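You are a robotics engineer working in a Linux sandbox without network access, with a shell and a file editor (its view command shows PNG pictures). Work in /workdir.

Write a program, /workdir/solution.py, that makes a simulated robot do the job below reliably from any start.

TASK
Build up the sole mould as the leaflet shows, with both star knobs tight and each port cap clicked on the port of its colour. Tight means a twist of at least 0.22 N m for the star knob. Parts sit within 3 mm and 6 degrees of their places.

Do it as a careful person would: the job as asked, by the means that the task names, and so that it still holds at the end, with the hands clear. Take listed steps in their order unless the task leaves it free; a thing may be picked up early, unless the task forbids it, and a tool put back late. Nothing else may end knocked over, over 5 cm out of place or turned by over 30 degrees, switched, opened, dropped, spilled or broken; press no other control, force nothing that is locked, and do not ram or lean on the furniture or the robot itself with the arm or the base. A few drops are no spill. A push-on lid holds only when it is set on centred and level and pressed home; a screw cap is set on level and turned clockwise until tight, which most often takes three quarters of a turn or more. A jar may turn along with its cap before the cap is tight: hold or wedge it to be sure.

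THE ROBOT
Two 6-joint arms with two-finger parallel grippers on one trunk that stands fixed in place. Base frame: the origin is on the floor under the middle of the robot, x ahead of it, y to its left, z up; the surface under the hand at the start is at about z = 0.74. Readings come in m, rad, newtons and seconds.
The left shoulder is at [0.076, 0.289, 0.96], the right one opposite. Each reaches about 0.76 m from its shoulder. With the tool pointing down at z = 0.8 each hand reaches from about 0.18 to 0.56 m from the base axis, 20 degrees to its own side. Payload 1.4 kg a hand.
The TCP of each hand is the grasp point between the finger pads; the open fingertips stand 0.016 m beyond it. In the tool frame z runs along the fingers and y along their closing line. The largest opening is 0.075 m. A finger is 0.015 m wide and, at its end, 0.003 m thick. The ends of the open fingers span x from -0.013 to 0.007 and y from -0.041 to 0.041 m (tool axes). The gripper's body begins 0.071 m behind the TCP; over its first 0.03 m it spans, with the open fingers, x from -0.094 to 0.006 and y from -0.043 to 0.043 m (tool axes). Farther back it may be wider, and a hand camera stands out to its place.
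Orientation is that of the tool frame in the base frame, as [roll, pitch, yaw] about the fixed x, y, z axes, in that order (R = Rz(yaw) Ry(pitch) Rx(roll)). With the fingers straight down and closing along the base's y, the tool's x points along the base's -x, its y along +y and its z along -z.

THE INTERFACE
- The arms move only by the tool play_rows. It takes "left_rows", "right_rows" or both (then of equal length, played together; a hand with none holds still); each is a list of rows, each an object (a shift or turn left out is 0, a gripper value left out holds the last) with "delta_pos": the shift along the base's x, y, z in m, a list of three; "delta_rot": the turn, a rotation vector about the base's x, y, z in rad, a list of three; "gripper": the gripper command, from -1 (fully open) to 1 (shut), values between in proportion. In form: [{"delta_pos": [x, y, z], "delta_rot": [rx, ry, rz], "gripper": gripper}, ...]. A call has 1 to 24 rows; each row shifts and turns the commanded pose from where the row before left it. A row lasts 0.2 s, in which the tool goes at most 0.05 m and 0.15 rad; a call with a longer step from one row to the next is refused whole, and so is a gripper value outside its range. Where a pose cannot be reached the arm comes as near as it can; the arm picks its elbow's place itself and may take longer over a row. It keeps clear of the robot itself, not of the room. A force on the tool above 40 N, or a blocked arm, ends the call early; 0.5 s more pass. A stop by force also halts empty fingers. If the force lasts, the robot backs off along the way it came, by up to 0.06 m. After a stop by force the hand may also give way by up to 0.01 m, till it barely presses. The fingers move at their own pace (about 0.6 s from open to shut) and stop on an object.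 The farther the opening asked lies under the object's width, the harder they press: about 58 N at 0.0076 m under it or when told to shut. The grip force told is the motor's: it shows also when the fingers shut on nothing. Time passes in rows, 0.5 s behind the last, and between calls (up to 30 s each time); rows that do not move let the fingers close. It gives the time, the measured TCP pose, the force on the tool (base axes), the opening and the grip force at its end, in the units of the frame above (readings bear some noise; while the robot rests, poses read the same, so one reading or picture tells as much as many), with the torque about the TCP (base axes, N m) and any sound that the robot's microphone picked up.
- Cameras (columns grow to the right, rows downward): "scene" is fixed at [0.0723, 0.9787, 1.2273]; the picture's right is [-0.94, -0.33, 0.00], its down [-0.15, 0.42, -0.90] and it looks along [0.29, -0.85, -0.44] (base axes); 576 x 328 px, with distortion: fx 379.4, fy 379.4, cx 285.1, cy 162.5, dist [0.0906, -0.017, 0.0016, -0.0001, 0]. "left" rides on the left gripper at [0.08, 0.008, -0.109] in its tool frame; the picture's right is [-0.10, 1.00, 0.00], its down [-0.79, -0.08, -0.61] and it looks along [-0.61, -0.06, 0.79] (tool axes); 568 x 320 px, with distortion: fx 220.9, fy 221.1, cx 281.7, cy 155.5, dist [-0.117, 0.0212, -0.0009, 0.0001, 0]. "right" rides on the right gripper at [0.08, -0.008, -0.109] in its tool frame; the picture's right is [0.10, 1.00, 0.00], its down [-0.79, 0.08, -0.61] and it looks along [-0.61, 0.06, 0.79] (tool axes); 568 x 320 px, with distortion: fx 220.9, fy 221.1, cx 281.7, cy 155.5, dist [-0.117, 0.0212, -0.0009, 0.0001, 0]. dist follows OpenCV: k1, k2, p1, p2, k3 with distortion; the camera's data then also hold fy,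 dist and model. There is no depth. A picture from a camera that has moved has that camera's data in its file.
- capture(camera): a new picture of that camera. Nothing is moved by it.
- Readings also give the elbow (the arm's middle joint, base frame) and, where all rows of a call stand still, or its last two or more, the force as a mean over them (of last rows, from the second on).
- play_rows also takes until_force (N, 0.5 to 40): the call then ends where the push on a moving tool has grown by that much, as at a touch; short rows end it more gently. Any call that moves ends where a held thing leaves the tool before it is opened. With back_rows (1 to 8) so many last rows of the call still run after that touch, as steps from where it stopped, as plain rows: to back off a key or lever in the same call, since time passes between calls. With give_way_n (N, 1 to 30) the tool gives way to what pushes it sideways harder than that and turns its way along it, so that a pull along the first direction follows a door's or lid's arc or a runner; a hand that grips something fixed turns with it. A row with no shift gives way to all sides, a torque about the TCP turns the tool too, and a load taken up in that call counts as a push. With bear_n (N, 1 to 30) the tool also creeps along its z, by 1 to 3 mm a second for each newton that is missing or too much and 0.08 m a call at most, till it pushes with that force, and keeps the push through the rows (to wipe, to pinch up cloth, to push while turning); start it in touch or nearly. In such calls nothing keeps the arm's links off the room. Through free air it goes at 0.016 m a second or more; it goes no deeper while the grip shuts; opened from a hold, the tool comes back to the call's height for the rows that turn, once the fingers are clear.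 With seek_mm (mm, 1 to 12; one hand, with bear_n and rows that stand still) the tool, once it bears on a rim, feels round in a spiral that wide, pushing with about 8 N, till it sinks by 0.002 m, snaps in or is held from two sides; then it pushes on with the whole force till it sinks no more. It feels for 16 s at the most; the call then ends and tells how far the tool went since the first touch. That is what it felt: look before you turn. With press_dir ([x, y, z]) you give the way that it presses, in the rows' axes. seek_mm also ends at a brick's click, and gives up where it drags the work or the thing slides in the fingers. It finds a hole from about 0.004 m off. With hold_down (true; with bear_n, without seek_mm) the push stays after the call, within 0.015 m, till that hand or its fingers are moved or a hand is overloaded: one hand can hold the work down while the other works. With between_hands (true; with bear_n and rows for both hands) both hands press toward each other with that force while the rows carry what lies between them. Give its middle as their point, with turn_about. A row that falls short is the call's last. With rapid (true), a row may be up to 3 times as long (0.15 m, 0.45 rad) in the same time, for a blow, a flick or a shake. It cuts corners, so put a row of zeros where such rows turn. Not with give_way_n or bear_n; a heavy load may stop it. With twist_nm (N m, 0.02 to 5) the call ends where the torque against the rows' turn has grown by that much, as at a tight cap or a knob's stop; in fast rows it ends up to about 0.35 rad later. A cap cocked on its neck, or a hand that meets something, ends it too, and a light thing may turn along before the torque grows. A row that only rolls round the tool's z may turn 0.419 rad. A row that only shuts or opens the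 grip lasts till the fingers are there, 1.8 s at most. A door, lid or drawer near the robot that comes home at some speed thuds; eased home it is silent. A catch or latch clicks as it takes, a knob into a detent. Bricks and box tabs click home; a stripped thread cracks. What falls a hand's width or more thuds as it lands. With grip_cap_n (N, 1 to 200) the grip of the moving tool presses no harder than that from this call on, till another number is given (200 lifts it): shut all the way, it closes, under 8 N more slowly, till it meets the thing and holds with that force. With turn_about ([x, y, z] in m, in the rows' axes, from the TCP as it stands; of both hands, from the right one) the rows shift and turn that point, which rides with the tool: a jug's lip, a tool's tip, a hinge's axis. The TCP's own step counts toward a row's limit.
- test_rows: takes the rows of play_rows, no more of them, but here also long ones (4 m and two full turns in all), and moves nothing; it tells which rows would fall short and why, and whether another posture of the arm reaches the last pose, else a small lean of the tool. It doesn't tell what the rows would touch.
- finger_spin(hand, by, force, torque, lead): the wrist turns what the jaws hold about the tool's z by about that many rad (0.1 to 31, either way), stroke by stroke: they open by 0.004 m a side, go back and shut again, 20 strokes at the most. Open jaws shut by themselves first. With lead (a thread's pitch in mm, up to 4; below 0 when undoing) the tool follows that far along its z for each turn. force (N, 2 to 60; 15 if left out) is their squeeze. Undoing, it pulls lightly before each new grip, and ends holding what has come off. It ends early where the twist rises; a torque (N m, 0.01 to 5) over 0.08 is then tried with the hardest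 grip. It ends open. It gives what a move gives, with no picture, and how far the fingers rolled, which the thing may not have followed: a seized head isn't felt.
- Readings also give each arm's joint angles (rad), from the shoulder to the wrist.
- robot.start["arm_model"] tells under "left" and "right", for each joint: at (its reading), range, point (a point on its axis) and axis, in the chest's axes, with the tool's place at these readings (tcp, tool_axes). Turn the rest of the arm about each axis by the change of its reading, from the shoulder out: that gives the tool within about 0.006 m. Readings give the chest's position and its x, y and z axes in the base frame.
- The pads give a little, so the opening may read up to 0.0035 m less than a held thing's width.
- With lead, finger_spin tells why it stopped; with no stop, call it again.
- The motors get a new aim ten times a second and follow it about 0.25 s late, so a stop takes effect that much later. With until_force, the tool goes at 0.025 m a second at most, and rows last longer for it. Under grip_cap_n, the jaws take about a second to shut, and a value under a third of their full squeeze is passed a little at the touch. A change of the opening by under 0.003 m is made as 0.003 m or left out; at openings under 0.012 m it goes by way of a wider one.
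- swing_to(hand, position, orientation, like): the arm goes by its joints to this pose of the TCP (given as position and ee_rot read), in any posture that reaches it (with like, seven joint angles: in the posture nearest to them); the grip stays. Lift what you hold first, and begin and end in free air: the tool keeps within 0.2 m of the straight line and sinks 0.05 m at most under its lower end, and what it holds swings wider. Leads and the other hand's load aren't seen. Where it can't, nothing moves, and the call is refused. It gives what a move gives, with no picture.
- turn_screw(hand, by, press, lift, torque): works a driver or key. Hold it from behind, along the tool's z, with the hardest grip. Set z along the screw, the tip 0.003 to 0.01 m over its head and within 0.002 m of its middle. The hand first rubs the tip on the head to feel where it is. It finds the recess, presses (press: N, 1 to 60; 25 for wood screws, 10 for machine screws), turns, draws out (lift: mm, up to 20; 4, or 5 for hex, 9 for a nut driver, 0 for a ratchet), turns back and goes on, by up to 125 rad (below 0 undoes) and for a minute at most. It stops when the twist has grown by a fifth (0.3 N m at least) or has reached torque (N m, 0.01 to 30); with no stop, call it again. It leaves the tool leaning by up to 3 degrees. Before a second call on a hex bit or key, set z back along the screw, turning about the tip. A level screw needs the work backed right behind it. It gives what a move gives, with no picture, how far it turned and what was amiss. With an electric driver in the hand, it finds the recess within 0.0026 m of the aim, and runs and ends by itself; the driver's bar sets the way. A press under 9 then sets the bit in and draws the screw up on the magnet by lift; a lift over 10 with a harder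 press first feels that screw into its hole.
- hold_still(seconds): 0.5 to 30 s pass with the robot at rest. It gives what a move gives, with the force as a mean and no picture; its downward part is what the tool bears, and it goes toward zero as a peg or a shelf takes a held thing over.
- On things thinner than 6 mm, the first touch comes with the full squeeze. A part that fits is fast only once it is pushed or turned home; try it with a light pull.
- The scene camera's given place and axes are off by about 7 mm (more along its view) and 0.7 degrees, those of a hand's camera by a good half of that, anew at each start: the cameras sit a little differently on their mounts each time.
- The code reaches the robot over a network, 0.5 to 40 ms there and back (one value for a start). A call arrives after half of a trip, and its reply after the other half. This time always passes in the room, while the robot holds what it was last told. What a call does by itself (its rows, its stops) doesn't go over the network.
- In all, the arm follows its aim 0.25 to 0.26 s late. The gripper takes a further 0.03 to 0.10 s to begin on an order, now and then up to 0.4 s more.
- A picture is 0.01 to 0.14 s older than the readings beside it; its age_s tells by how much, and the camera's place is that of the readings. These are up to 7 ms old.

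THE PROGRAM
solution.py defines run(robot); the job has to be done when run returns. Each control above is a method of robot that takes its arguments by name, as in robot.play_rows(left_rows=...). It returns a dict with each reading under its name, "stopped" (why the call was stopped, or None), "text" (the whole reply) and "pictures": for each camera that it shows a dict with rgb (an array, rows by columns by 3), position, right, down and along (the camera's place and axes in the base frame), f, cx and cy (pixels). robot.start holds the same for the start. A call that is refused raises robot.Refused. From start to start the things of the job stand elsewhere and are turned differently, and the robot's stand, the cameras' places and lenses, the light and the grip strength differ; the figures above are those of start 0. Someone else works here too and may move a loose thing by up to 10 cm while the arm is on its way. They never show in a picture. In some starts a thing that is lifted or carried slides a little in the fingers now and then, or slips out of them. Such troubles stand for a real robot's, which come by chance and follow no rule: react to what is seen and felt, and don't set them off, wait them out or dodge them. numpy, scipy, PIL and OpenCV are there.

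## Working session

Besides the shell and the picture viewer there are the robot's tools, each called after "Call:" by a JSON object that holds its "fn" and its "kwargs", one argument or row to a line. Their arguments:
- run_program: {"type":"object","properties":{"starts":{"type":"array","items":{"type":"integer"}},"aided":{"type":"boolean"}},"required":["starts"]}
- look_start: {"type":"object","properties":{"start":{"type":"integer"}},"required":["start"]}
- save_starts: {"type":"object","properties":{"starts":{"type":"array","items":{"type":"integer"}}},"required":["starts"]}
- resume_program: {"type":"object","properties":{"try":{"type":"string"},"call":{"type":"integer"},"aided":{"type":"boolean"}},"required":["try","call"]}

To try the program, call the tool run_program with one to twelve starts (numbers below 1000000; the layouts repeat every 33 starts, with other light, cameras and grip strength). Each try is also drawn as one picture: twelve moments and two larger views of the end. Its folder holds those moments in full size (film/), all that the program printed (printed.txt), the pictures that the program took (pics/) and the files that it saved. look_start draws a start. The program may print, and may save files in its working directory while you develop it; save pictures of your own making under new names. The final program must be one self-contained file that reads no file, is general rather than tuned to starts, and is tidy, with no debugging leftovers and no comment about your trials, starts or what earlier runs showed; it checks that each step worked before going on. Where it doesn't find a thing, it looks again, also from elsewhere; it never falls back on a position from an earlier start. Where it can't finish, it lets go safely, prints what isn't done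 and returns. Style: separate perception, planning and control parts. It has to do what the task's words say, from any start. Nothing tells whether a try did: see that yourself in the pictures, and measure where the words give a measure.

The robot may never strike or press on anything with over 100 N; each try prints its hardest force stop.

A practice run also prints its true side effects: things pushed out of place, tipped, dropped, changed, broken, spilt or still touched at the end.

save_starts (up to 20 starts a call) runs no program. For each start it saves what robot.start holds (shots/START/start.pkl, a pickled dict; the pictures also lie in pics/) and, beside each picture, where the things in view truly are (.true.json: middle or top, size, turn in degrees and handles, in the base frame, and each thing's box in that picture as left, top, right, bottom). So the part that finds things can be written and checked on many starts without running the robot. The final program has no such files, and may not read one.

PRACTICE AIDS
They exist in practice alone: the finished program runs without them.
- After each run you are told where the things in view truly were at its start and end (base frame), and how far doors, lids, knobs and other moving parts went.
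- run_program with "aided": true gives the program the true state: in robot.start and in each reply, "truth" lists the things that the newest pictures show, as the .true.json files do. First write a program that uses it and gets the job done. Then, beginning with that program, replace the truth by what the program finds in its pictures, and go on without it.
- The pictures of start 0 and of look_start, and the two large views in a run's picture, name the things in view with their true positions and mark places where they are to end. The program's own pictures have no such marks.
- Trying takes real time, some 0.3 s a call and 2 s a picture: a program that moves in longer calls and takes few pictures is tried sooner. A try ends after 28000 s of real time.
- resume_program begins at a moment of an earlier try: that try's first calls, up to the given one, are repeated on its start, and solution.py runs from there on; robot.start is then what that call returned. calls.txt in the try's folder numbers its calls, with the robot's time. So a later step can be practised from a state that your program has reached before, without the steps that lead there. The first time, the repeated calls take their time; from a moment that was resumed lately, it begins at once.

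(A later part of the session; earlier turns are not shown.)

```bash
cd /workdir && cat src/g_control.py && cat devrun.py
```

```text
# ======================================================================================
# Control
# ======================================================================================

class Dropped(Trouble):
    """The held part has left the fingers."""


def read_pose(reply, hand):
    return pose(Rotation.from_euler('xyz', reply[hand + '_ee_rot']).as_matrix(), reply[hand + '_position'])


def picture_pose(picture):
    left, _, right = np.linalg.svd(np.array([picture['right'], picture['down'], picture['along']], float).T)
    return pose(left @ right, picture['position'])


class Arm:
    """Moves one arm in the calibrated frame.

    In free air, rows are worked out from the readings, which takes up the sag. In touch with the work
    the joints serve as springs: the arm keeps count of its aim, and the aim's lead over the readings
    both sets and tells the forces.
    """
    STIFFNESS = np.array([80., 80., 80., 10., 10., 10.])

    def __init__(self, robot, hand, calibration):
        self.robot, self.hand, self.calibration = robot, hand, calibration
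        self.linkage, self.reply = calibration.linkages[hand], robot.start
        self.load, self.held_width, self.aim, self.snapped = 0., None, None, False

    def note(self, *words):
        self.robot.note(*words)

    @property
    def posture(self):
        return self.linkage.angles(read_pose(self.reply, self.hand))

    @property
    def tool(self):
        return self.calibration.tool(self.hand, self.posture, self.load)

    @property
    def width(self):
        return self.reply[self.hand + '_grip_width']

    def posture_for(self, T):
        q = self.calibration.angles(self.hand, T, self.load)
        if not np.isfinite(q).all():
            raise Trouble(f'out of reach for the {self.hand} arm')
        return q

    def play(self, steps, opening=None, **options):
        """Plays steps (shift, rotation vector) as rows. Tells why it stopped early, if it did."""
        rows = [{'delta_pos': [float(v) for v in step[:3]], 'delta_rot': [float(v) for v in step[3:]]} for step in steps]
        if opening is not None:
            rows[0]['gripper'] = float(1 - 2 * min(opening, OPEN) / OPEN)
        for first in range(0, len(rows), 24):
            self.reply = self.robot.play_rows(**{self.hand + '_rows': rows[first:first + 24]}, **options)
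            self.snapped |= any(sound in self.reply['text'].partition('heard:')[2] for sound in ('snap', 'click'))
            if self.reply['stopped']:
                self.aim = None
            if self.held_width is not None and self.width < self.held_width - 5 * MM:
                raise Dropped('the part has slipped out')
            if self.reply['stopped']:
                return self.reply['stopped']
        return None

    # ---- in free air -----------------------------------------------------------------------

    def follow(self, postures, pace=1., opening=None):
        """Goes along straight lines in joint space through some postures."""
        postures, self.aim = [self.posture, *postures], None
        fine = np.vstack([np.linspace(a, b, 2 + int(norm(b - a) / .05))[:-1] for a, b in zip(postures, postures[1:])] + [postures[-1]])
        moves = np.array(self.steps_between(fine))
        times = np.r_[0, np.cumsum(np.maximum(norm(moves[:, :3]) / .046, norm(moves[:, 3:]) / .14) / pace + 1e-9)]
        at = np.linspace(0, times[-1], 2 + int(times[-1]))
        stopped = self.play(self.steps_between(np.array([np.interp(at, times, column) for column in fine.T]).T), opening)
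        if stopped:
            raise Trouble(f'the {self.hand} arm was stopped: {stopped}')

    def steps_between(self, postures):
        poses = [self.linkage.frames(q)[-1] for q in postures]
        return [difference(b, a) for a, b in zip(poses, poses[1:])]

    def line(self, T, stride=15 * MM):
        """Goes straight to a pose."""
        self.aim = None
        self.bear(T, stride=stride)
        self.aim = None

    def settle(self, T, tolerance=.5 * MM, tries=3):
        """Corrects the tool's place until it is near a pose; its height matters less. Gives the miss that is left."""
        for _ in range(tries):
            miss = difference(T, self.tool)
            if norm(miss[:3] * (1, 1, .3)) < tolerance and norm(miss[3:]) < tolerance / .07:
                break
            self.line(displaced(self.tool, .75 * miss))
        return norm(difference(T, self.tool)[:3] * (1, 1, .5))

    # ---- in touch ----------------------------------------------------------------------------

    def wound(self, T, push, at):
        """The aim that holds the tool at a pose while it pushes down with a force at a point."""
        q = self.posture_for(T)
        twists = self.linkage.twists(self.calibration.true_frames(self.hand, q, 0))
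        x, y, _ = T[:3, 3] if at is None else at
        return q + push * np.array([0, 0, -1, -y, x, 0]) @ twists / self.STIFFNESS

    def bear(self, T, push=0., at=None, stride=3 * MM):
        """Moves the aim to a pose, and beyond it for a push; the push counts from when the arm was last free."""
        start, self.aim = self.posture if self.aim is None else self.aim, self.wound(T, push, at)
        step, = self.steps_between([start, self.aim])
        count = 1 + int(max(norm(step[:3]) / stride, norm(step[3:]) / min(.08, 10 * stride)))
        return self.play([step / count] * count)

    def lower(self, T, at, force, floor=-np.inf):
        """Lowers the tool towards a pose, or to a floor above it. Gives the height that is left, measured at a point.

        While it sticks it pushes harder, up to the force that a function allows at that height.
        """
        point, push = apply(inv(T), at), 0
        height = apply(self.tool, point)[2] - at[2]
        while height > floor + MM:
            stopped = self.bear(shift(z=max(height - 7 * MM, floor - MM, -3 * MM)) @ T, push, at)
            before, height = height, apply(self.tool, point)[2] - at[2]
            self.note(f'    lower {push:.0f} N', show(difference(self.tool @ shift(*point), T @ shift(*point))), stopped or self.exerts(at)[2].round(1))
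            if stopped or before - height < MM and push >= force(height):
                break
            push += (2 + push / 4) * (before - height < MM)
        return height

    def sweep(self, poses, push=0., **options):
        """Moves the aim through some poses, one for each row."""
        aims = [self.posture if self.aim is None else self.aim] + [self.wound(T, push, None) for T in poses]
        self.aim = aims[-1]
        return self.play(self.steps_between(aims), **options)

    def twist(self, poses, torque):
        """Turns clockwise through some poses until the torque has grown by so much. Gives the angle, and whether it has."""
        before = yaw_of(self.tool)
        stopped = self.sweep(poses, 1., twist_nm=torque)
        return (before - yaw_of(self.tool) + .5) % (2 * np.pi) - .5, 'torque' in (stopped or '')

    def is_held_down(self):
        """Whether the tool stays where it is under a light pull."""
        self.bear(self.tool)
        T = self.tool
        self.bear(shift(z=6 * MM) @ T, -2.)
        risen = self.tool[2, 3] - T[2, 3]
        self.note('    pull', risen * 1e3, self.exerts(T[:3, 3])[2], self.reply[self.hand + '_wrist_force'])
        self.bear(T)
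        return risen < 3.5 * MM

    def exerts(self, at):
        """The force that the tool exerts, and its moment about a point."""
        twists = self.linkage.twists(self.calibration.true_frames(self.hand, self.posture, 0))
        return np.linalg.solve((adjoint(shift(*-at)) @ twists).T, self.STIFFNESS * (self.aim - self.posture))

    # ---- fingers and camera --------------------------------------------------------------------

    def hold(self, mass):
        """Takes note of a part of that mass between the fingers, or of none."""
        self.held_width, self.load, self.aim = None if mass is None else self.width, mass or 0., None

    def open(self, width=OPEN):
        self.hold(None)
        self.play([np.zeros(6)], width)

    def close(self, force=60):
        self.play([np.zeros(6)], 0., grip_cap_n=force)
        return self.width

    def look(self):
        picture = self.robot.capture(camera=self.hand)['pictures'][self.hand]
        return View(picture, self.hand, self.posture, self.width, self.load)
"""Dev harness: logs calls and kept views."""
import sys,pickle,time,traceback,os,glob,re
os.environ['OMP_NUM_THREADS']=os.environ['OPENBLAS_NUM_THREADS']='1'
from sol import *
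cv2.setNumThreads(1); Find.__new__.__defaults__=(0,)
np.set_printoptions(precision=1,suppress=True,linewidth=200)
TN={'heel':'heel insert','waist':'waist insert','toe':'toe insert','vent':'vent plug','pin':'guide pin','outer ring':'outer side ring','inner ring':'inner side ring','plate':'core plate','sprue':'sprue bush','collar':'clamp collar','knob':'star knob','red cap':'red port cap','blue cap':'blue port cap'}
class Spy:
    def __init__(s,r): s.r=r; s.start=r.start; s.Refused=r.Refused; s.f=open('texts.txt','w'); s.n=0; s.truth=None; s.last=None
    def __getattr__(s,name):
        def f(**k):
            out=getattr(s.r,name)(**k); s.n+=1; s.truth=out.get('truth',s.truth)
            if name!='capture':
                s.last=out; h=k.get('hand') or ('left' if 'left_rows' in k else 'right')
                t=out['text']; t=' '.join(l for l in t.split('\n') if not l.startswith(('left_','right_','chest','clock','left joints allow','right joints allow')))
                s.f.write(f"{s.n} {name} {[(a,len(b) if a.endswith('rows') else b) for a,b in k.items()]} {out.get('stopped')} F{out.get(h+'_wrist_force')} M{out.get(h+'_moment')} w{out.get(h+'_grip_width')} | {t[:400]}\n"); s.f.flush()
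            return out
        return f
class DevJob(Job):
    def __init__(s,robot,resume=None):
        s.spy=Spy(robot); s.spy.note=s.note; s.out=open('log.txt','w'); s.k=open('kept.pkl','wb')
        if resume is None: Job.__init__(s,s.spy); return
        run,n=resume; d=pickle.load(open(glob.glob(f'/workdir/runs/{run}*')[0]+f'/snap{n}.pkl','rb'))
        s.__dict__.update(d); s.spy.n=n; s.arms={h:Arm(s.spy,h,s.scene.calibration) for h in HANDS}
        for p in s.scene.parts: p.kind=KINDS[p.name]; p.grasp=None
        s.to_do=STEPS[sum(p.seat is not None for p in s.scene.parts):]; s.survey=lambda:None
    def note(s,*w): print(f'[{s.spy.n}]',*w,file=s.out,flush=True)
    def keep(s,*t): pickle.dump((s.spy.n,*t),s.k); s.k.flush()
    def snap(s,name=None):
        if name: pickle.dump(s.scene,open(name+'.pkl','wb'))
        else: pickle.dump({k:v for k,v in s.__dict__.items() if k not in('spy','out','k','arms','survey')},open(f'snap{s.spy.n}.pkl','wb')); s.note('snap')
    def check_grasp(s,part,*a):
        g0=part.grasp; r=Job.check_grasp(s,part,*a); tr=s.spy.truth
        if tr:
            tr=tr['things'] if isinstance(tr,dict) else tr; T=s.held_pose(part); m=apply(T,part.kind.middle)
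            c=[t for t in tr if t['name']==TN[part.name] and norm(t['centre']-m)<.04]; b=[t for t in tr if t['name']=='mould base']
            if b: s.spy.true_base=flat(*b[0]['centre'][:2],.762,b[0]['yaw']*DEG)
            B=s.spy.__dict__.get('true_base')
            if c and B is not None:
                t=min(c,key=lambda t:norm(t['centre']-m)); x=apply(s.scene.base@inv(B),t['centre'])
                s.note('      true-est (tool axes)',s.arms[part.hand].tool[:3,:3].T@(x-m)*1e3,'tilt',t['tilt'],'est',round(lean_of(T)/DEG,1))
                s.keep('truth',part.name,[],dict(g0=tuple(g0),doubt=a,centre=x,t=t,dyaw=yaw_of(s.scene.base@inv(B))))
        return r
    def install(s,step):
        s.snap(); s.note('STEP',[k for k,x in enumerate(STEPS) if x is step][0],step.kind,'t',s.spy.last and s.spy.last['clock'])
        p=Job.install(s,step); s.truly(step.kind); return p
    def truly(s,name):
        if not s.spy.truth: return
        s.spy.capture(camera='scene'); tr=s.spy.truth
        tr=tr['things'] if isinstance(tr,dict) else tr
        b=[t for t in tr if t['name']=='mould base']
        if not b: return
        B=flat(*b[0]['centre'][:2],.762,b[0]['yaw']*DEG)
        for t in tr:
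            x=apply(inv(B),t['centre'])*1e3
            if t['name']==TN[name] and abs(x[0])<140 and abs(x[1])<80: s.note('  TRUE',name,x,'z',(np.array(t['foot_top_z'])-.762)*1e3,'tilt',t['tilt'],'yaw',t['yaw']-b[0]['yaw'])
def guarded(job,f):
    try: f()
    except Exception: job.note(traceback.format_exc()[-700:]); print('EXC')
    job.snap('scene')
def full(robot,resume=None):
    job=DevJob(robot,resume); t=time.time()
    for stage in (job.build,job.stand_clear):
        try: stage()
        except Exception as e: job.note(traceback.format_exc()[-900:]); print('STOP',repr(e)[:100])
    job.note('END',[s.kind for s in job.to_do],'real',round(time.time()-t),'cpu',round(time.process_time())); print('left',len(job.to_do)); job.snap('scene')
```

```bash
cd /workdir && cat src/h_job.py
```

```text
# ======================================================================================
# The job
# ======================================================================================

# Tool poses (x, y, z, yaw, tilt) from which each hand surveys the table; the last one is its place of rest.
SURVEY = {
    'right': [(.30, -.22, .90, 0, -15), (.38, -.22, .90, 0, -10), (.46, -.22, .90, 0, 0), (.54, -.20, .90, 0, 18),
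              (.48, -.05, .90, 0, 18), (.39, -.05, .90, 0, 0), (.31, -.04, .90, 0, -15), (.32, .07, .94, 30, 12),
              (.40, .04, .92, 100, 10), (.33, .0, .95, 110, 0), (.42, -.12, .92, 90, -10), (.40, -.16, .90, -80, -10),
              (.30, -.44, .95, -30, 0)],
    'left': [(.30, .14, .93, 0, -15), (.40, .14, .93, 0, -3), (.50, .14, .92, 0, 15), (.42, .08, .92, 60, -5),
             (.51, .30, .92, 0, 10), (.40, .30, .96, 0, -4), (.30, .32, .93, 0, -15), (.38, .30, .92, 80, -10),
             (.30, .50, .93, 0, -10), (.39, .50, .93, 0, 0), (.48, .50, .92, 0, 15), (.42, .42, .92, -70, -5),
             (.34, .30, .93, -60, -10), (.28, .52, .95, 35, 0)],
}
# Where a part is aimed, relative to its seat, in one try after another.
AIMS = np.vstack([np.zeros((2, 2)), circle(0, 0, 1.8, 6)[[0, 3, 1, 4, 2, 5]], circle(0, 0, 3.2, 8)[[0, 4, 2, 6, 1, 5, 3, 7]]]) * MM
GRAVITY = 9.81
KNOB_PITCH = 1.25 * MM
KNOB_TORQUE = .5     # N m; the leaflet asks for 0.22 at least
CAP_PUSHES = range(6, 35, 4)


def survey_pose(x, y, z, yaw, tilt):
    return tool_pose((x, y, z), yaw * DEG, tilt * DEG)


def show(d):
    return (d * [1e3, 1e3, 1e3, 57.3, 57.3, 57.3]).round(1)


class Missed(Trouble):
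    """The part is not where the fingers went for it."""


class Job:
    def __init__(self, robot):
        start = robot.start
        calibration = Calibration({hand: Linkage(hand, start['chest position']) for hand in HANDS},
                                  {hand: inv(read_pose(start, hand)) @ picture_pose(start['pictures'][hand]) for hand in HANDS})
        self.scene = Scene(calibration, [step.kind for step in STEPS])
        self.arms = {hand: Arm(robot, hand, calibration) for hand in HANDS}
        self.working, self.to_do = None, list(STEPS)

    def note(self, *words):
        print(*words)

    def keep(self, *things):
        pass

    # ---- getting about and looking -----------------------------------------------------------

    def survey(self):
        """Pictures the whole table, calibrates the arms from those pictures and finds the parts."""
        views = []
        self.arms['right'].follow([self.arms['right'].linkage.angles(survey_pose(*SURVEY['right'][-1]))])
        for hand, arm in self.arms.items():
            for place in SURVEY[hand]:
                arm.follow([arm.linkage.angles(survey_pose(*place))])
                views.append(arm.look())
        self.scene.calibrate(views)
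        self.scene.search(views)
        self.keep('survey', None, views, None)
        for part in self.scene.parts:
            if part.missing:
                self.note('missing', part.name)
                self.follow_hints(part)

    def travel(self, hand, T, opening=None):
        """Takes an arm to a pose over everything, after the other arm has gone to rest."""
        if self.working not in (None, hand):
            self.rest()
        self.working, arm, part = hand, self.arms[hand], self.held_by(hand)
        points = [gripper_skin(round(width, 3)) for width in (arm.width, opening) if width is not None]
        if part:
            radius, corners = part.kind.radius, part.kind.corners
            inner = grid_points(-radius, radius, -radius, radius, .012, corners[:, 2].min())
            points.append(apply(part.grasp.held, np.vstack([corners, inner[part.kind.shape.solids.distance(inner) < 8 * MM]])))
        up, onward = Planner(self.scene).way(hand, arm.posture, arm.posture_for(T), np.vstack(points))
        if opening is not None and opening > arm.width + 3 * MM and up:
            arm.follow(up)
            up = []
        arm.follow(up + onward, .6 if part else 1., opening)

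    def held_by(self, hand):
        return next((part for part in self.scene.parts if part.hand == hand), None)

    def rest(self):
        if self.working:
            self.travel(self.working, survey_pose(*SURVEY[self.working][-1]))
        self.working = None

    def look(self, hand):
        view, part = self.arms[hand].look(), self.held_by(hand)
        self.scene.locate([view])
        view.base = self.scene.follow(view, part.kind.shape.solids.placed(view.tool @ part.grasp.held, 2 * MM) if part else Solids([]))
        return view

    def close_views(self, point, count, distance, before=(), axis=np.zeros(3)):
        """Adds to some pictures of a place more from near by and from other sides, by choice along an axis."""
        options, views = Planner(self.scene).viewpoints(point, distance), list(before)

        def cost(option):
            strain, hand, T, way = option
            alike = sum(3 * max(0, 1 - norm(way - unit(view.camera[:3, 3] - point))) for view in views)
            return (strain + alike + (np.arccos(way[2]) / DEG - 38) ** 2 / 300 + .5 * (hand != self.working) - 4 * abs(way @ axis)
                    + .1 * norm(self.scene.calibration.angles(hand, T) - self.arms[hand].posture))

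        for _ in range(count if options else 0):
            _, hand, T, _ = min(options, key=cost)
            self.travel(hand, T, OPEN)
            views.append(self.look(hand))
        self.scene.locate(views)
        return views

    def overview(self):
        views = []
        for hand in sorted(HANDS, key=lambda hand: hand != self.working):
            for place in SURVEY[hand]:
                self.travel(hand, survey_pose(*place), OPEN)
                views.append(self.look(hand))
        self.scene.locate(views)
        return views

    # ---- finding a part ------------------------------------------------------------------------

    def inspect(self, part, spot, yaw=None):
        """Looks closely for a part at a spot, and takes its pose from there. Tells whether it is there."""
        kind, scene, expected, views, axis = part.kind, self.scene, part.pose, [], np.zeros(3)
        for count in (2, 1, 1):
            views = self.close_views(spot, count, max(.175, 2 * kind.radius), views, axis)
            finds = [scene.examine(views, part, spot, yaw if kind.symmetry == 1 else None, Relief(scene.fixtures()))]
            if expected is not None:
                finds.append(scene.confirm(views, part, expected, doubt_about(expected, kind.middle, (2, 2, .5), (1, 1, 2))))
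            finds = [find for find in finds if find and not scene.taken(kind, find.pose, part)]
            find = max(finds, key=lambda find: find.score, default=None)
            self.note('  inspect', part.name, [f'{f.share:.2f}' for f in finds], find and
                      f'paint {find.paint:.2f} ends {find.ends:.1f} lean {lean_of(find.pose) / DEG:.0f} {(apply(find.pose, kind.middle) - spot) * 1e3}')
            self.keep('inspect', part.name, views, find.pose if find else shift(*spot))
            if not find or not kind.accepts(find, -.15) or kind.accepts(find, .05) and (not kind.ends or find.ends > .7):
                break
            axis = find.pose[:3, 2] * bool(kind.ends)
        part.pose = None
        if find and kind.accepts(find):
            part.lay(find.pose)
        for other in list(scene.gone(views)):
            if other is not part:
                self.note('  gone', other.name)
                other.pose = None
        return part.loose

    def follow_hints(self, part):
        hints = self.scene.hints.get(part.name, [])
        while hints:
            if self.inspect(part, *hints.pop(0)):
                return True
        return False

    def locate(self, part):
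        """Finds where a part lies now: where it was last, or near there, or anywhere on the table."""
        scene = self.scene

        def check():
            return part.loose and self.inspect(part, part.spot, yaw_of(part.pose)) or self.follow_hints(part)

        if check():
            return
        for distance in (.22, .28) if part.spot is not None else ():
            (x, y, _), reach = part.spot, .65 * distance
            views = self.close_views(part.spot, 4, distance)
            self.keep('near', part.name, views, shift(*part.spot))
            scene.search(views, (x - reach, x + reach, y - reach, y + reach), part)
            if check():
                return
        for _ in range(2):
            views = self.overview()
            self.keep('overview', part.name, views, None)
            scene.search(views, wanted=part)
            if check():
                return
        raise Trouble(f'the {part.name} is not to be seen')

    # ---- taking and setting down -----------------------------------------------------------------

    def take(self, part, hand, T, grasp):
        arm, kind = self.arms[hand], part.kind
        self.travel(hand, shift(z=HOVER) @ T @ grasp.tool, opening_for(grasp.width))
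        view = self.look(hand)
        find = self.scene.confirm([view], part, T, doubt_about(T, kind.middle, (1, 1, .3), (.3, .3, 1)))
        self.note('  before', f'{find.share:.2f} paint {find.paint:.2f}', show(difference(find.pose, T)))
        self.keep('before', part.name, [view], find.pose)
        if not kind.accepts(find, -.12):
            raise Missed(f'the {part.name} is no longer there')
        goal = find.pose @ grasp.tool
        arm.line(shift(z=14 * MM) @ goal)
        arm.line(shift(z=3 * MM) @ goal, 5 * MM)
        arm.settle(goal, .7 * MM)
        self.note('  at grasp', show(difference(goal, arm.tool)))
        held = inv(arm.tool) @ find.pose
        if norm(difference(goal, arm.tool)[:3]) > 4 * MM or not -6 * MM < arm.close() - grasp.width < 5 * MM:
            self.note('  missed', arm.width)
            arm.open(opening_for(grasp.width))
            arm.line(shift(z=HOVER) @ goal)
            raise Missed(f'the fingers missed the {part.name}')
        self.note('  width', arm.width, grasp.width)
        part.hand, part.grasp = hand, grasp._replace(tool=inv(shift(y=-(held @ grasp.contact)[1, 3]) @ held))
        arm.hold(kind.mass)
        arm.bear(shift(z=HOVER) @ arm.tool, -kind.mass * GRAVITY, stride=8 * MM)
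        self.check_grasp(part, (1, .5, .5), (1.5, 2, 3))

    def check_grasp(self, part, mm=(.5, .3, .5), degrees=(.5, 1, 1)):
        """Looks how a part sits between the fingers. Gives the base's pose as the same picture shows it."""
        view = self.look(part.hand)
        find = self.scene.in_hand(view, part, spread(np.array(mm), np.array(degrees)))
        self.note('  in hand', f'{find.share:.2f} p{find.paint:.2f} e{find.ends:.1f}', show(difference(find.pose @ part.grasp.contact, shift(*part.grasp.touch))),
                  'base', None if view.base is None else show(difference(view.base, self.scene.base)))
        self.keep('hand', part.name, [view], view.tool @ find.pose)
        part.grasp = part.grasp._replace(tool=inv(find.pose))
        return self.scene.base if view.base is None else view.base

    def held_pose(self, part):
        return self.arms[part.hand].tool @ part.grasp.held

    def let_go(self, part):
        """Takes the strain out of the arm, opens the fingers and lifts them clear."""
        arm = self.arms[part.hand]
        arm.bear(arm.tool, part.kind.mass * GRAVITY)
        part.lay(self.held_pose(part))
        part.hand = None
        arm.open(part.grasp.width + 14 * MM)
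        arm.line(shift(z=HOVER) @ arm.tool, 10 * MM)

    def set_down(self, part, T):
        arm, kind = self.arms[part.hand], part.kind
        self.travel(part.hand, shift(z=25 * MM) @ T @ part.grasp.tool)
        self.check_grasp(part)
        arm.line(shift(z=7 * MM) @ T @ part.grasp.tool)
        arm.lower(T @ part.grasp.tool, apply(T, kind.middle), lambda height: 0)
        self.let_go(part)
        pitch = min(kind.rests, key=lambda pitch: abs(pitch - lean_of(T)))
        part.lay(kind.resting(*part.spot[:2], apply(T, kind.corners)[:, 2].min(),
                              np.arctan2(-T[1, 2], -T[0, 2]) if np.sin(pitch) > .1 else yaw_of(T), pitch))

    def put_aside(self, part):
        """Frees the hand of a part: on a free spot if there is one, else on whatever lies below."""
        try:
            self.set_down(part, Route(Planner(self.scene, part), part, None).aside(part.hand, part.grasp))
        except Dropped:
            self.lose(part)
        except Trouble:
            T = self.held_pose(part)
            corners = apply(T, part.kind.corners)
            T = shift(z=(self.scene.relief().at(corners) - corners[:, 2]).max()) @ T
            self.arms[part.hand].lower(T @ part.grasp.tool, apply(T, part.kind.middle), lambda height: 0)
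            self.let_go(part)

    def lose(self, part):
        """Takes note that a part has left the fingers, and lifts them."""
        arm, spot = self.arms[part.hand], apply(self.held_pose(part), part.kind.middle)
        part.pose, part.hand, part.spot = None, None, np.r_[spot[:2], self.scene.relief().at(spot) + .01]
        arm.hold(None)
        arm.follow([Planner(self.scene).raised(arm.hand, arm.posture, 20 * MM)])

    # ---- fitting a part ----------------------------------------------------------------------------

    def insert(self, part, step, seat):
        """Brings a held part onto its seat, given in the base's frame. Tells whether it went there."""
        arm, scene, heavy = self.arms[part.hand], self.scene, part.kind.mass > 0
        self.travel(part.hand, shift(z=step.entry + 22 * MM) @ scene.base @ seat @ part.grasp.tool)
        self.check_grasp(part)
        for aim in AIMS:
            arm.line(shift(z=step.entry + 8 * MM) @ scene.base @ seat @ part.grasp.tool, 5 * MM)
            T = shift(*aim) @ self.check_grasp(part) @ seat
            above = shift(z=step.entry + 2.5 * MM) @ T @ part.grasp.tool
            if arm.settle(above, .4 * MM, 4) > 4 * MM:
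                self.note('  stuck over seat', show(difference(arm.tool, above)))
                break
            self.note('  over seat', show(difference(self.held_pose(part), shift(z=step.entry) @ T)))
            arm.snapped = False
            height = arm.lower(T @ part.grasp.tool, apply(T, part.kind.middle),
                               lambda height: 0 if height < 0 else 12 if heavy and MM < height < step.engaged else 4, step.release or -np.inf)
            if part.name == 'knob':
                fitted = self.start_thread(part, shift(z=height) @ T)
            elif part.name.endswith('cap'):
                fitted = height < step.engaged and self.click_on(part, T)
            else:
                fitted = height < (3 * MM if heavy else step.engaged)
            self.note('  fitted', fitted, round(height * 1e3, 1))
            if fitted:
                return True
            arm.bear(shift(z=step.entry + 5 * MM) @ T @ part.grasp.tool, stride=5 * MM)
        arm.bear(shift(z=HOVER) @ arm.tool, stride=5 * MM)
        return False

    def click_on(self, part, T):
        """Pushes a cap home until it is heard to snap. Tells whether it is fast."""
        arm, at = self.arms[part.hand], apply(T, part.kind.middle)
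        for push in CAP_PUSHES:
            if arm.snapped or arm.bear(shift(z=-MM) @ T @ part.grasp.tool, push, at):
                break
            self.note(f'    push {push}', arm.snapped, arm.reply[part.hand + '_wrist_force'], show(difference(self.held_pose(part), T)))
        return arm.snapped or arm.is_held_down()

    def start_thread(self, part, T):
        """Turns a knob that stands on its stud, and tells by a light pull whether the thread has taken."""
        arm = self.arms[part.hand]
        arm.sweep([T @ shift(z=-2 * MM) @ turn(2, -angle) @ part.grasp.tool for angle in np.arange(STROKE_STEP, FIRST_TURN, STROKE_STEP)], 3.)
        return arm.is_held_down()

    def press(self, part, seat, height):
        """Pushes a part that stands too high down with the fingertips."""
        top = apply(self.scene.base @ seat, (0, 0, part.kind.corners[:, 2].max()))
        hand, T = Planner(self.scene, part).poke(top, part.kind.bore)
        arm = self.arms[hand]
        self.travel(hand, shift(z=height + 25 * MM) @ T, part.kind.bore)
        self.look(hand)
        arm.line(shift(z=height + 6 * MM) @ T, 5 * MM)
        arm.settle(shift(z=height + 4 * MM) @ T)
        arm.lower(T, top, lambda height: 10 * (height > 0))
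        arm.bear(shift(z=25 * MM) @ T, stride=8 * MM)

    def check_seat(self, part, step, seat):
        """Looks whether a part sits on its seat, from near by if that is in doubt, and presses it home if it stands high."""
        kind, scene, views = part.kind, self.scene, [self.look(self.working)]
        for presses in range(3):
            for count in (2, 0):
                find, height = scene.on_seat(views, part, seat, step.entry + 4 * MM)
                self.note('  on seat', len(views), f'{find.share:.2f} paint {find.paint:.2f} ends {find.ends:.1f} height {height * 1e3:.1f}')
                self.keep('seated', part.name, views, find.pose)
                seen, home = find.share > (.6 if count else .45), height < step.play
                if seen and home:
                    part.seat = shift(z=step.entry * (part.name == 'knob')) @ seat
                    return True
                part.lay(find.pose if seen else shift(z=step.entry) @ scene.base @ seat)
                views = self.close_views(apply(scene.base @ seat, kind.middle), count, max(.175, 2 * kind.radius), views)
            if not seen or presses == 2:
                return False
            self.press(part, seat, height)
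            views = [self.look(self.working)]

    def choose(self, step):
        """Of several like parts, the one that lies as far to the left as this seat does among theirs."""
        parts = [p for p in self.scene.parts if p.name == step.kind and p.seat is None]
        seats = sorted([s for s in STEPS if s.kind == step.kind][-len(parts):], key=lambda s: (self.scene.base @ s.seat)[1, 3])
        parts.sort(key=lambda p: 0 if p.spot is None else p.spot[1])
        return next(part for part, other in zip(parts, seats) if other is step)

    def carry(self, part, step):
        """Takes a part one stage on its way: onto its seat, or to a spot where it can be taken better. Tells whether it is seated."""
        route = Route(Planner(self.scene, part), part, self.scene.base @ shift(z=step.release) @ step.seat)
        hand, T, grasp = route.pick()
        self.note(part.name, hand, f'cost {route.total:.1f} tilt {np.arccos(-(T @ grasp.tool)[2, 2]) / DEG:.0f} touch {grasp.touch * 1e3}')
        self.take(part, hand, T, grasp)
        at_seat, T = route.put(hand, part.grasp)
        if not at_seat:
            self.set_down(part, T)
            return False
        seat = step.seat @ inv(route.seat) @ T
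        if not self.insert(part, step, seat):
            raise Trouble(f'the {part.name} does not go in')
        seat = seat @ turn(2, yaw_of(inv(self.scene.base @ seat) @ self.held_pose(part)) * (part.name == 'knob'))
        self.let_go(part)
        return self.check_seat(part, step, seat)

    def install(self, step):
        """Seats the part of one step, and gives that part."""
        part = self.choose(step)
        for _ in range(12):
            self.locate(part)
            try:
                if self.carry(part, step):
                    return part
            except Dropped as trouble:
                self.note(trouble)
                self.lose(part)
                near = norm((part.spot - apply(self.scene.base @ step.seat, part.kind.middle))[:2]) < 8 * MM
                if near and not step.fastened and self.check_seat(part, step, step.seat):
                    return part
            except Trouble as trouble:
                self.note(trouble)
                if part.hand:
                    self.put_aside(part)
        raise Trouble(f'the {part.name} does not go onto its seat')

    # ---- clamping ----------------------------------------------------------------------------------

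    def turn_knob(self, part, most):
        """Turns a knob clockwise, stroke by stroke, by an angle or until it is tight. Tells whether it is tight."""
        hand, tools = Planner(self.scene, part).stroke(part.kind, self.scene.base @ part.seat)
        arm, opening, tight = self.arms[hand], opening_for(part.kind.grips[0][1]), False
        self.travel(hand, shift(z=HOVER) @ self.scene.base @ part.seat @ tools[0], opening)
        seen = self.look(hand).base
        base = self.scene.base if seen is None else seen
        while most > 0 and not tight:
            stroke = base @ part.seat @ tools[:2 + int(most / STROKE_STEP)]
            arm.line(shift(z=3 * MM) @ stroke[0])
            arm.settle(stroke[0], .7 * MM)
            if abs(arm.close() - part.kind.grips[0][1]) > 6 * MM:
                raise Trouble('the fingers missed the knob')
            turned, tight = arm.twist(stroke[1:], KNOB_TORQUE)
            self.note('  stroke', round(turned / DEG), tight, arm.width, arm.reply[hand + '_moment'][2])
            most -= max(turned, STROKE_STEP)
            part.seat = shift(z=-turned / (2 * np.pi) * KNOB_PITCH) @ part.seat
            arm.bear(arm.tool)
            arm.open(opening)
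            if most > 0 and not tight:
                arm.follow([arm.posture_for(shift(z=3 * MM) @ T) for T in stroke[::-1]])
        arm.line(shift(z=HOVER) @ arm.tool, 10 * MM)
        return tight

    def clamp(self, knobs, steps):
        """Tightens the knobs in turn. One is run down first, or the other would lever the plate up."""
        self.turn_knob(knobs[1], 4.5 * 2 * np.pi)
        for index in (0, 1, 0, 1):
            for _ in range(3):
                tight = self.turn_knob(knobs[index], 8 * 2 * np.pi)
                height = knobs[index].seat[2, 3] - steps[index].seat[2, 3]
                self.note('knob', index, tight, round(height * 1e3, 1))
                if not tight or height < 2.5 * MM:
                    break
            if not tight or height > 2.5 * MM:
                raise Trouble('a knob does not get tight')

    # ---- the whole job -------------------------------------------------------------------------------

    def build(self):
        self.survey()
        while self.to_do:
            steps = [step for step in self.to_do if step.kind == self.to_do[0].kind]
            parts = [self.install(step) for step in steps]
            if steps[0].kind == 'knob':
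                self.clamp(parts, steps)
            del self.to_do[:len(steps)]

    def stand_clear(self):
        for part in self.scene.parts:
            if part.hand:
                self.put_aside(part)
        if self.working:
            self.arms[self.working].open(self.arms[self.working].width + 10 * MM)
        self.rest()


def run(robot):
    job = Job(robot)
    for stage in (job.build, job.stand_clear):
        try:
            stage()
        except (Trouble, robot.Refused) as trouble:
            print(f'Stopped: {trouble}.')
    print('Not done: ' + ', '.join(step.kind for step in job.to_do) if job.to_do else 'The mould is built up.')
```

```bash
cd /workdir; cat lg.sh kv.py hs.py sub.py; ls runs | tail -12
```

```text
#!/bin/bash
# lg.sh run step [lines] : log of one step
awk -v s="$2" '/ STEP /{on=($3==s)} on' /workdir/runs/$1/log.txt | grep -v "snap$" | sed 's/  */ /g' | cut -c1-${4:-130} | head -${3:-70}
from dev import *
import sys
def kept(run):
    f=open(glob.glob(f'/workdir/runs/{run}*')[0]+'/kept.pkl','rb'); out=[]
    while True:
        try: out.append(pickle.load(f))
        except EOFError: return out
def scene(run): return pickle.load(open(glob.glob(f'/workdir/runs/{run}*')[0]+'/scene.pkl','rb'))
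if __name__=='__main__':
    K=kept(sys.argv[1])
    if len(sys.argv)==2: print([(k[0],k[1],k[2]) for k in K])
    else:
        ims=[]; full='f' in sys.argv; bare='b' in sys.argv
        for n,tag,name,V,T in K:
            if str(n) in sys.argv[2:]:
                kind=KINDS[name]
                for v in V:
                    items=[] if bare else [(kind.shape,T)]
                    if full: ims.append(overlay(v,items,1))
                    else: ims.append(zoom(v,apply(T,kind.middle),max(.022,kind.radius*1.4),300,items))
                    cv2.putText(ims[-1],f'{n} {tag}',(2,28),0,.45,(255,255,0),1)
        save(grid(ims,2 if full else 4))
# builds a set of in-hand sequences with truth:  hs.py RUNS...
from kv import *
seqs=[]
for d in sorted(sum([glob.glob(f'runs/{r}*') for r in sys.argv[2:]],[])):
    run=d[5:]
    f=open(d+'/kept.pkl','rb'); K=[]
    while True:
        try: k=pickle.load(f)
        except EOFError: break
        if k[1] in('hand','truth','before'): K.append(k)
    cur=None
    for a,b in zip(K,K[1:]+[None]):
        if a[1]=='before': cur=[]; seqs.append((run,a[2],cur))
        if a[1]=='hand' and b and b[1]=='truth' and cur is not None: cur.append(dict(n=a[0],view=a[3][0],T=a[4],**b[4]))
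seqs=[s for s in seqs if s[2]]
pickle.dump(seqs,open(sys.argv[1],'wb')); print(len(seqs),sum(len(s[2]) for s in seqs))
for run,name,S in seqs:
    kind=KINDS[name]; out=[]; bad=False
    for r in S:
        e=r['view'].tool[:3,:3].T@(r['centre']-apply(r['T'],kind.middle))*1e3; dt=r['t']['tilt']-lean_of(r['T'])/DEG
        bad|=(norm(e)>3.2 and r is not S[0]) or norm(e)>5 or abs(dt)>2.6; out.append(f"{r['n']}:{e[0]:.0f},{e[1]:.0f},{e[2]:.0f}/{dt:.0f}")
    if bad: print(run[4:],name,*out[:9])
def sub(f,a,b):
    f='/workdir/src/'+f+'.py' if '.' not in f else f
    s=open(f).read(); assert s.count(a)==1,(f,a,s.count(a)); open(f,'w').write(s.replace(a,b))
022_start0
023_start0
024_start0
025_start0
026_start10
026_start11
026_start12
026_start13
026_start14
026_start7
026_start8
026_start9
```

View /workdir/start0/pics/000_scene.png

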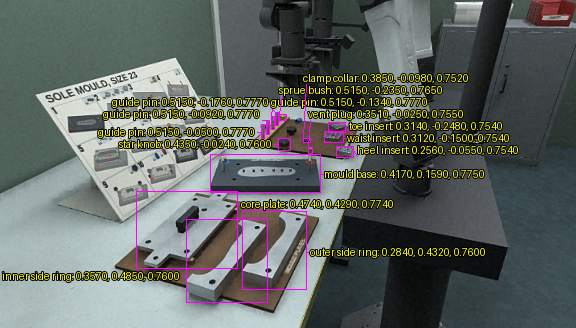

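```bash
cd /workdir && ./lg.sh 026_start7 8 40; ./lg.sh 026_start7 9 75
```

```text
[386] STEP 8 outer ring t 478.2
[391] inspect outer ring ['0.86', '0.87'] paint 0.86 ends 0.0 lean 0 [0.3 0.4 0.8]
[391] outer ring left cost 0.5 tilt 0 touch [ 0. 0. 11.]
[393] before 1.00 paint 0.96 [ 0.6 -0.1 -0.1 0.4 -0. -0.1]
[398] at grasp [-0.5 0.3 0.6 -0.2 0.1 -0. ]
[399] width 0.0285 0.029500000000000002
[401] in hand 1.00 p0.82 e0.0 [ 1.2 -0.2 0.7 -0.4 -0.1 -0. ] base None
[401] true-est (tool axes) [-0.3 -2.5 -0.3] tilt 0 est 0.8
[404] in hand 0.89 p0.87 e0.0 [-0. -0. 0.3 -0. -0.2 0. ] base [-0.1 -0.1 0.1 -0. -0. -0. ]
[404] true-est (tool axes) [ 0.5 0.1 -1.3] tilt 1 est 0.3
[406] in hand 0.98 p0.86 e0.0 [ 0. 0.1 0.2 -0. -0.2 -0. ] base [ 0.3 -0. -0.2 0. -0. -0.1]
[406] true-est (tool axes) [-0.6 -0. -2. ] tilt 1 est 0.3
[410] over seat [-0.8 -0.3 1.4 -0. 0.1 0. ]
[411] lower 0 N [ 3. -1. 41.6 -0.3 -0.5 -0. ] -3.6
[412] lower 0 N [ 3.1 -0.9 41.1 -0.3 -0.5 -0. ] -4.5
[413] lower 2 N [ 3. -0.5 40.7 -0.2 -0.5 -0. ] -6.7
[414] lower 4 N [ 2.4 0.2 40.4 0.1 -0.5 0.1] -9.4
[414] fitted False 40.4
[417] in hand 0.98 p0.84 e0.0 [-0.2 -0. 0.3 -0.1 -0.6 -0.2] base [-0.2 0. 0.3 -0. 0. -0. ]
[417] true-est (tool axes) [-0.2 0.1 -1.3] tilt 1 est 0.9
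[421] over seat [-0.8 -0.2 1.7 0.1 0.2 -0. ]
[422] lower 0 N [ 1.7 0.2 38.7 -0.1 -0.2 -0. ] -1.4
[423] lower 0 N [ 1.1 0.2 33.6 -0.1 -0.1 -0. ] -1.4
[424] lower 0 N [ 1.3 0.2 28.2 -0. 0. -0.1] -1.2
[425] lower 0 N [ 1.4 0.7 22.5 -0. -0.2 -0.1] -0.9
[426] lower 0 N [ 0.4 0.7 16.3 -0. -0.2 -0.1] -0.6
[427] lower 0 N [-0. 0. 10.8 -0. -0.1 -0.2] -1.1
[428] lower 0 N [ 1. 1. 5.7 -0.1 -0.1 -0. ] -1.3
[429] lower 0 N [ 0.5 0.7 0.9 -0.2 -0.1 -0.1] -1.6
[430] lower 0 N [ 0.6 0.6 -0.7 -0.2 -0.1 -0.1] -1.7
[431] lower 0 N [ 0.6 0.6 -0.7 -0.2 -0.1 -0.1] -1.7
[431] fitted True -0.7
[435] on seat 1 0.89 paint 0.99 ends 0.0 height 0.6
[436] TRUE outer ring [ -1.1 -28. 12. ] z [ 0. 24.] tilt 0 yaw -1.0
[436] STEP 9 inner ring t 529.7
[440] inspect inner ring ['0.96', '0.97'] paint 0.84 ends 0.0 lean 1 [-0.6 1.2 0.7]
[440] inner ring left cost 0.6 tilt 1 touch [ 0. 0. 11.]
[442] before 0.96 paint 0.93 [ 1.6 -1.5 -0.1 -0.5 -0.1 -0.4]
[444] at grasp [ 0.1 0. -2.2 0.3 -0.1 -0.1]
[445] width 0.0282 0.03
[447] in hand 0.95 p0.98 e0.0 [ 1.4 -0.6 0.5 -0.9 -0.2 0.9] base None
[447] true-est (tool axes) [-0.2 2.1 -1.2] tilt 0 est 1.0
[450] in hand 0.85 p0.98 e0.0 [ 4. -0.3 4.3 -1.5 -0.4 2.5] base [ 0.1 0. 0.1 -0. 0. -0.1]
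[450] true-est (tool axes) [ 2.4 -0.9 -3. ] tilt 1 est 1.8
[452] in hand 0.81 p0.98 e0.0 [ 0. -0.1 -0.1 0.1 0.1 0. ] base [ 0.3 -0.3 0.2 -0. 0. -0.1]
[452] true-est (tool axes) [ 3.2 -1.3 -3.1] tilt 2 est 0.1
[456] over seat [ 0.4 0.5 1.8 0. -0. -0. ]
[457] lower 0 N [ 0.5 -0.7 39.5 -0.1 -0.2 -0.2] -1.5
[458] lower 0 N [ 0.9 -1.3 38.8 -0.2 -0.4 -0.2] -3.3
[459] lower 2 N [ 0.9 -1.5 38.6 -0.2 -0.6 -0.2] -5.3
[460] lower 4 N [ 1.1 -0.5 38.2 -0.3 -0.3 0.1] -8.1
[460] fitted False 38.2
[463] in hand 0.83 p0.99 e0.0 [-0.1 -0. -0.2 0.1 -0.8 0.1] base [-0. -0. 0.1 0. -0. 0. ]
[463] true-est (tool axes) [ 1.5 -0.3 -2.7] tilt 2 est 0.8
[467] over seat [-0.2 0.3 1.2 0.1 0. -0.2]
[468] lower 0 N [ 0.5 0.2 40.1 -0.1 -0.3 -0.1] -1.8
[469] lower 0 N [ 0.8 -0.9 39. -0.2 -0.4 -0.1] -3.0
[470] lower 0 N [ 1.1 -0.6 39.1 -0.2 -0.4 -0.1] -3.8
[471] lower 2 N [ 0.7 -1.1 38.7 -0.3 -0.6 -0.2] -4.8
[472] lower 4 N [ 1.4 0.2 38.2 -0.5 -0.7 0. ] -7.1
[472] fitted False 38.2
[475] in hand 0.78 p0.95 e0.0 [-0.1 -0. -0. 0. -0.9 0. ] base [-0.3 -0.1 0.2 -0. 0.1 -0. ]
[475] true-est (tool axes) [ 3.1 0.1 -3. ] tilt 2 est 0.9
[479] over seat [-0.9 0.1 1.4 0.1 0. -0.3]
[480] lower 0 N [ 1.4 -0.2 39. -0.2 -0.2 -0.2] -1.4
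[481] lower 0 N [ 2.9 -0.7 38.9 -0.3 -0.5 -0.1] -3.9
[482] lower 2 N [ 2.9 -0.6 38.5 -0.4 -0.5 0. ] -5.6
[483] lower 4 N [ 2.5 -0.9 38.3 -0.4 -0.5 0. ] -8.1
[483] fitted False 38.3
[486] in hand 0.80 p0.96 e0.0 [ 0. 0. -0.1 0.1 -0.5 -0. ] base [ 0.4 -0.3 0.3 0. 0. -0.1]
[486] true-est (tool axes) [ 3.2 -0.7 -2.3] tilt 2 est 0.7
[490] over seat [ 0.1 -0.2 2.4 -0.1 0. 0. ]
[491] lower 0 N [-0. -1. 40.3 -0.4 -0.4 0.2] -1.0
[492] lower 0 N [ 0.1 -1.5 36.5 -0.4 -0.4 0.2] -1.4
[493] lower 0 N [ 0.2 -0.4 32.1 -0.3 -0.3 0.2] -1.1
[494] lower 0 N [ 0.4 -1.2 28.2 -0.4 -0.4 0.1] -1.3
[495] lower 0 N [-0.4 -1.7 24.2 -0.4 -0.3 -0.1] -1.4
[496] lower 0 N [-0.4 -1. 20.1 -0.4 -0.4 0. ] -1.2
[497] lower 0 N [ 0.3 -0.4 16.9 -0.4 -0.4 -0.1] -1.8
[498] lower 0 N [ 0.2 -0.8 14.5 -0.3 -0.3 -0.1] -2.4
[499] lower 0 N [ 0.7 -0.7 13.4 -0.4 -0.4 -0.1] -3.1
[500] lower 0 N [-0. -1.1 11.8 -0.4 -0.4 -0.2] -2.8
[501] lower 0 N [-0.1 -0.7 8.9 -0.5 -0.5 -0.1] -2.0
[502] lower 0 N [-0. -0.7 7.3 -0.4 -0.4 -0.1] -2.9
[503] lower 0 N [ 0. -1. 5.8 -0.4 -0.4 -0.2] -3.0
[504] lower 0 N [ 0.2 -0.5 3.8 -0.5 -0.5 -0.1] -2.7
[505] lower 0 N [ 0.1 -0.8 3.1 -0.5 -0.5 -0.2] -3.4
[506] lower 2 N [ 0. -0.8 2.7 -0.5 -0.5 -0.2] -5.2
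[507] lower 4 N [-0.1 -1.3 2.7 -0.5 -0.5 -0.2] -7.7
[508] lower 8 N [-0.7 -1.4 1.9 -0.5 -0.3 -0.2] -10.4
[509] lower 12 N [-0.6 -0.9 1.5 -0.6 -0.2 0. ] -14.2
[510] lower 16 N [-1.7 -2. 0.9 -0.8 -0.3 -0.2] -18.7
[510] fitted True 0.9
[514] on seat 1 0.70 paint 0.99 ends 0.0 height 8.0
[518] on seat 3 0.34 paint 0.97 ends 0.0 height 7.6
[522] inspect inner ring ['0.09'] paint 0.96 ends 0.0 lean 0 [0.6 1.3 0.2]
[534] inspect inner ring [] None
[538] inspect inner ring [] None
[542] inspect inner ring [] None
[554] inspect inner ring [] None
[558] inspect inner ring [] None
[562] inspect inner ring [] None
[566] inspect inner ring ['0.33'] paint 0.99 ends 0.0 lean 5 [ 6.7 4.5 -14.3]
[626] inspect inner ring [] None
[630] inspect inner ring [] None
[690] inspect inner ring [] None
[690] Traceback (most recent call last):
 File "/workdir/devrun.py", line 64, in full
 try: stage()
```

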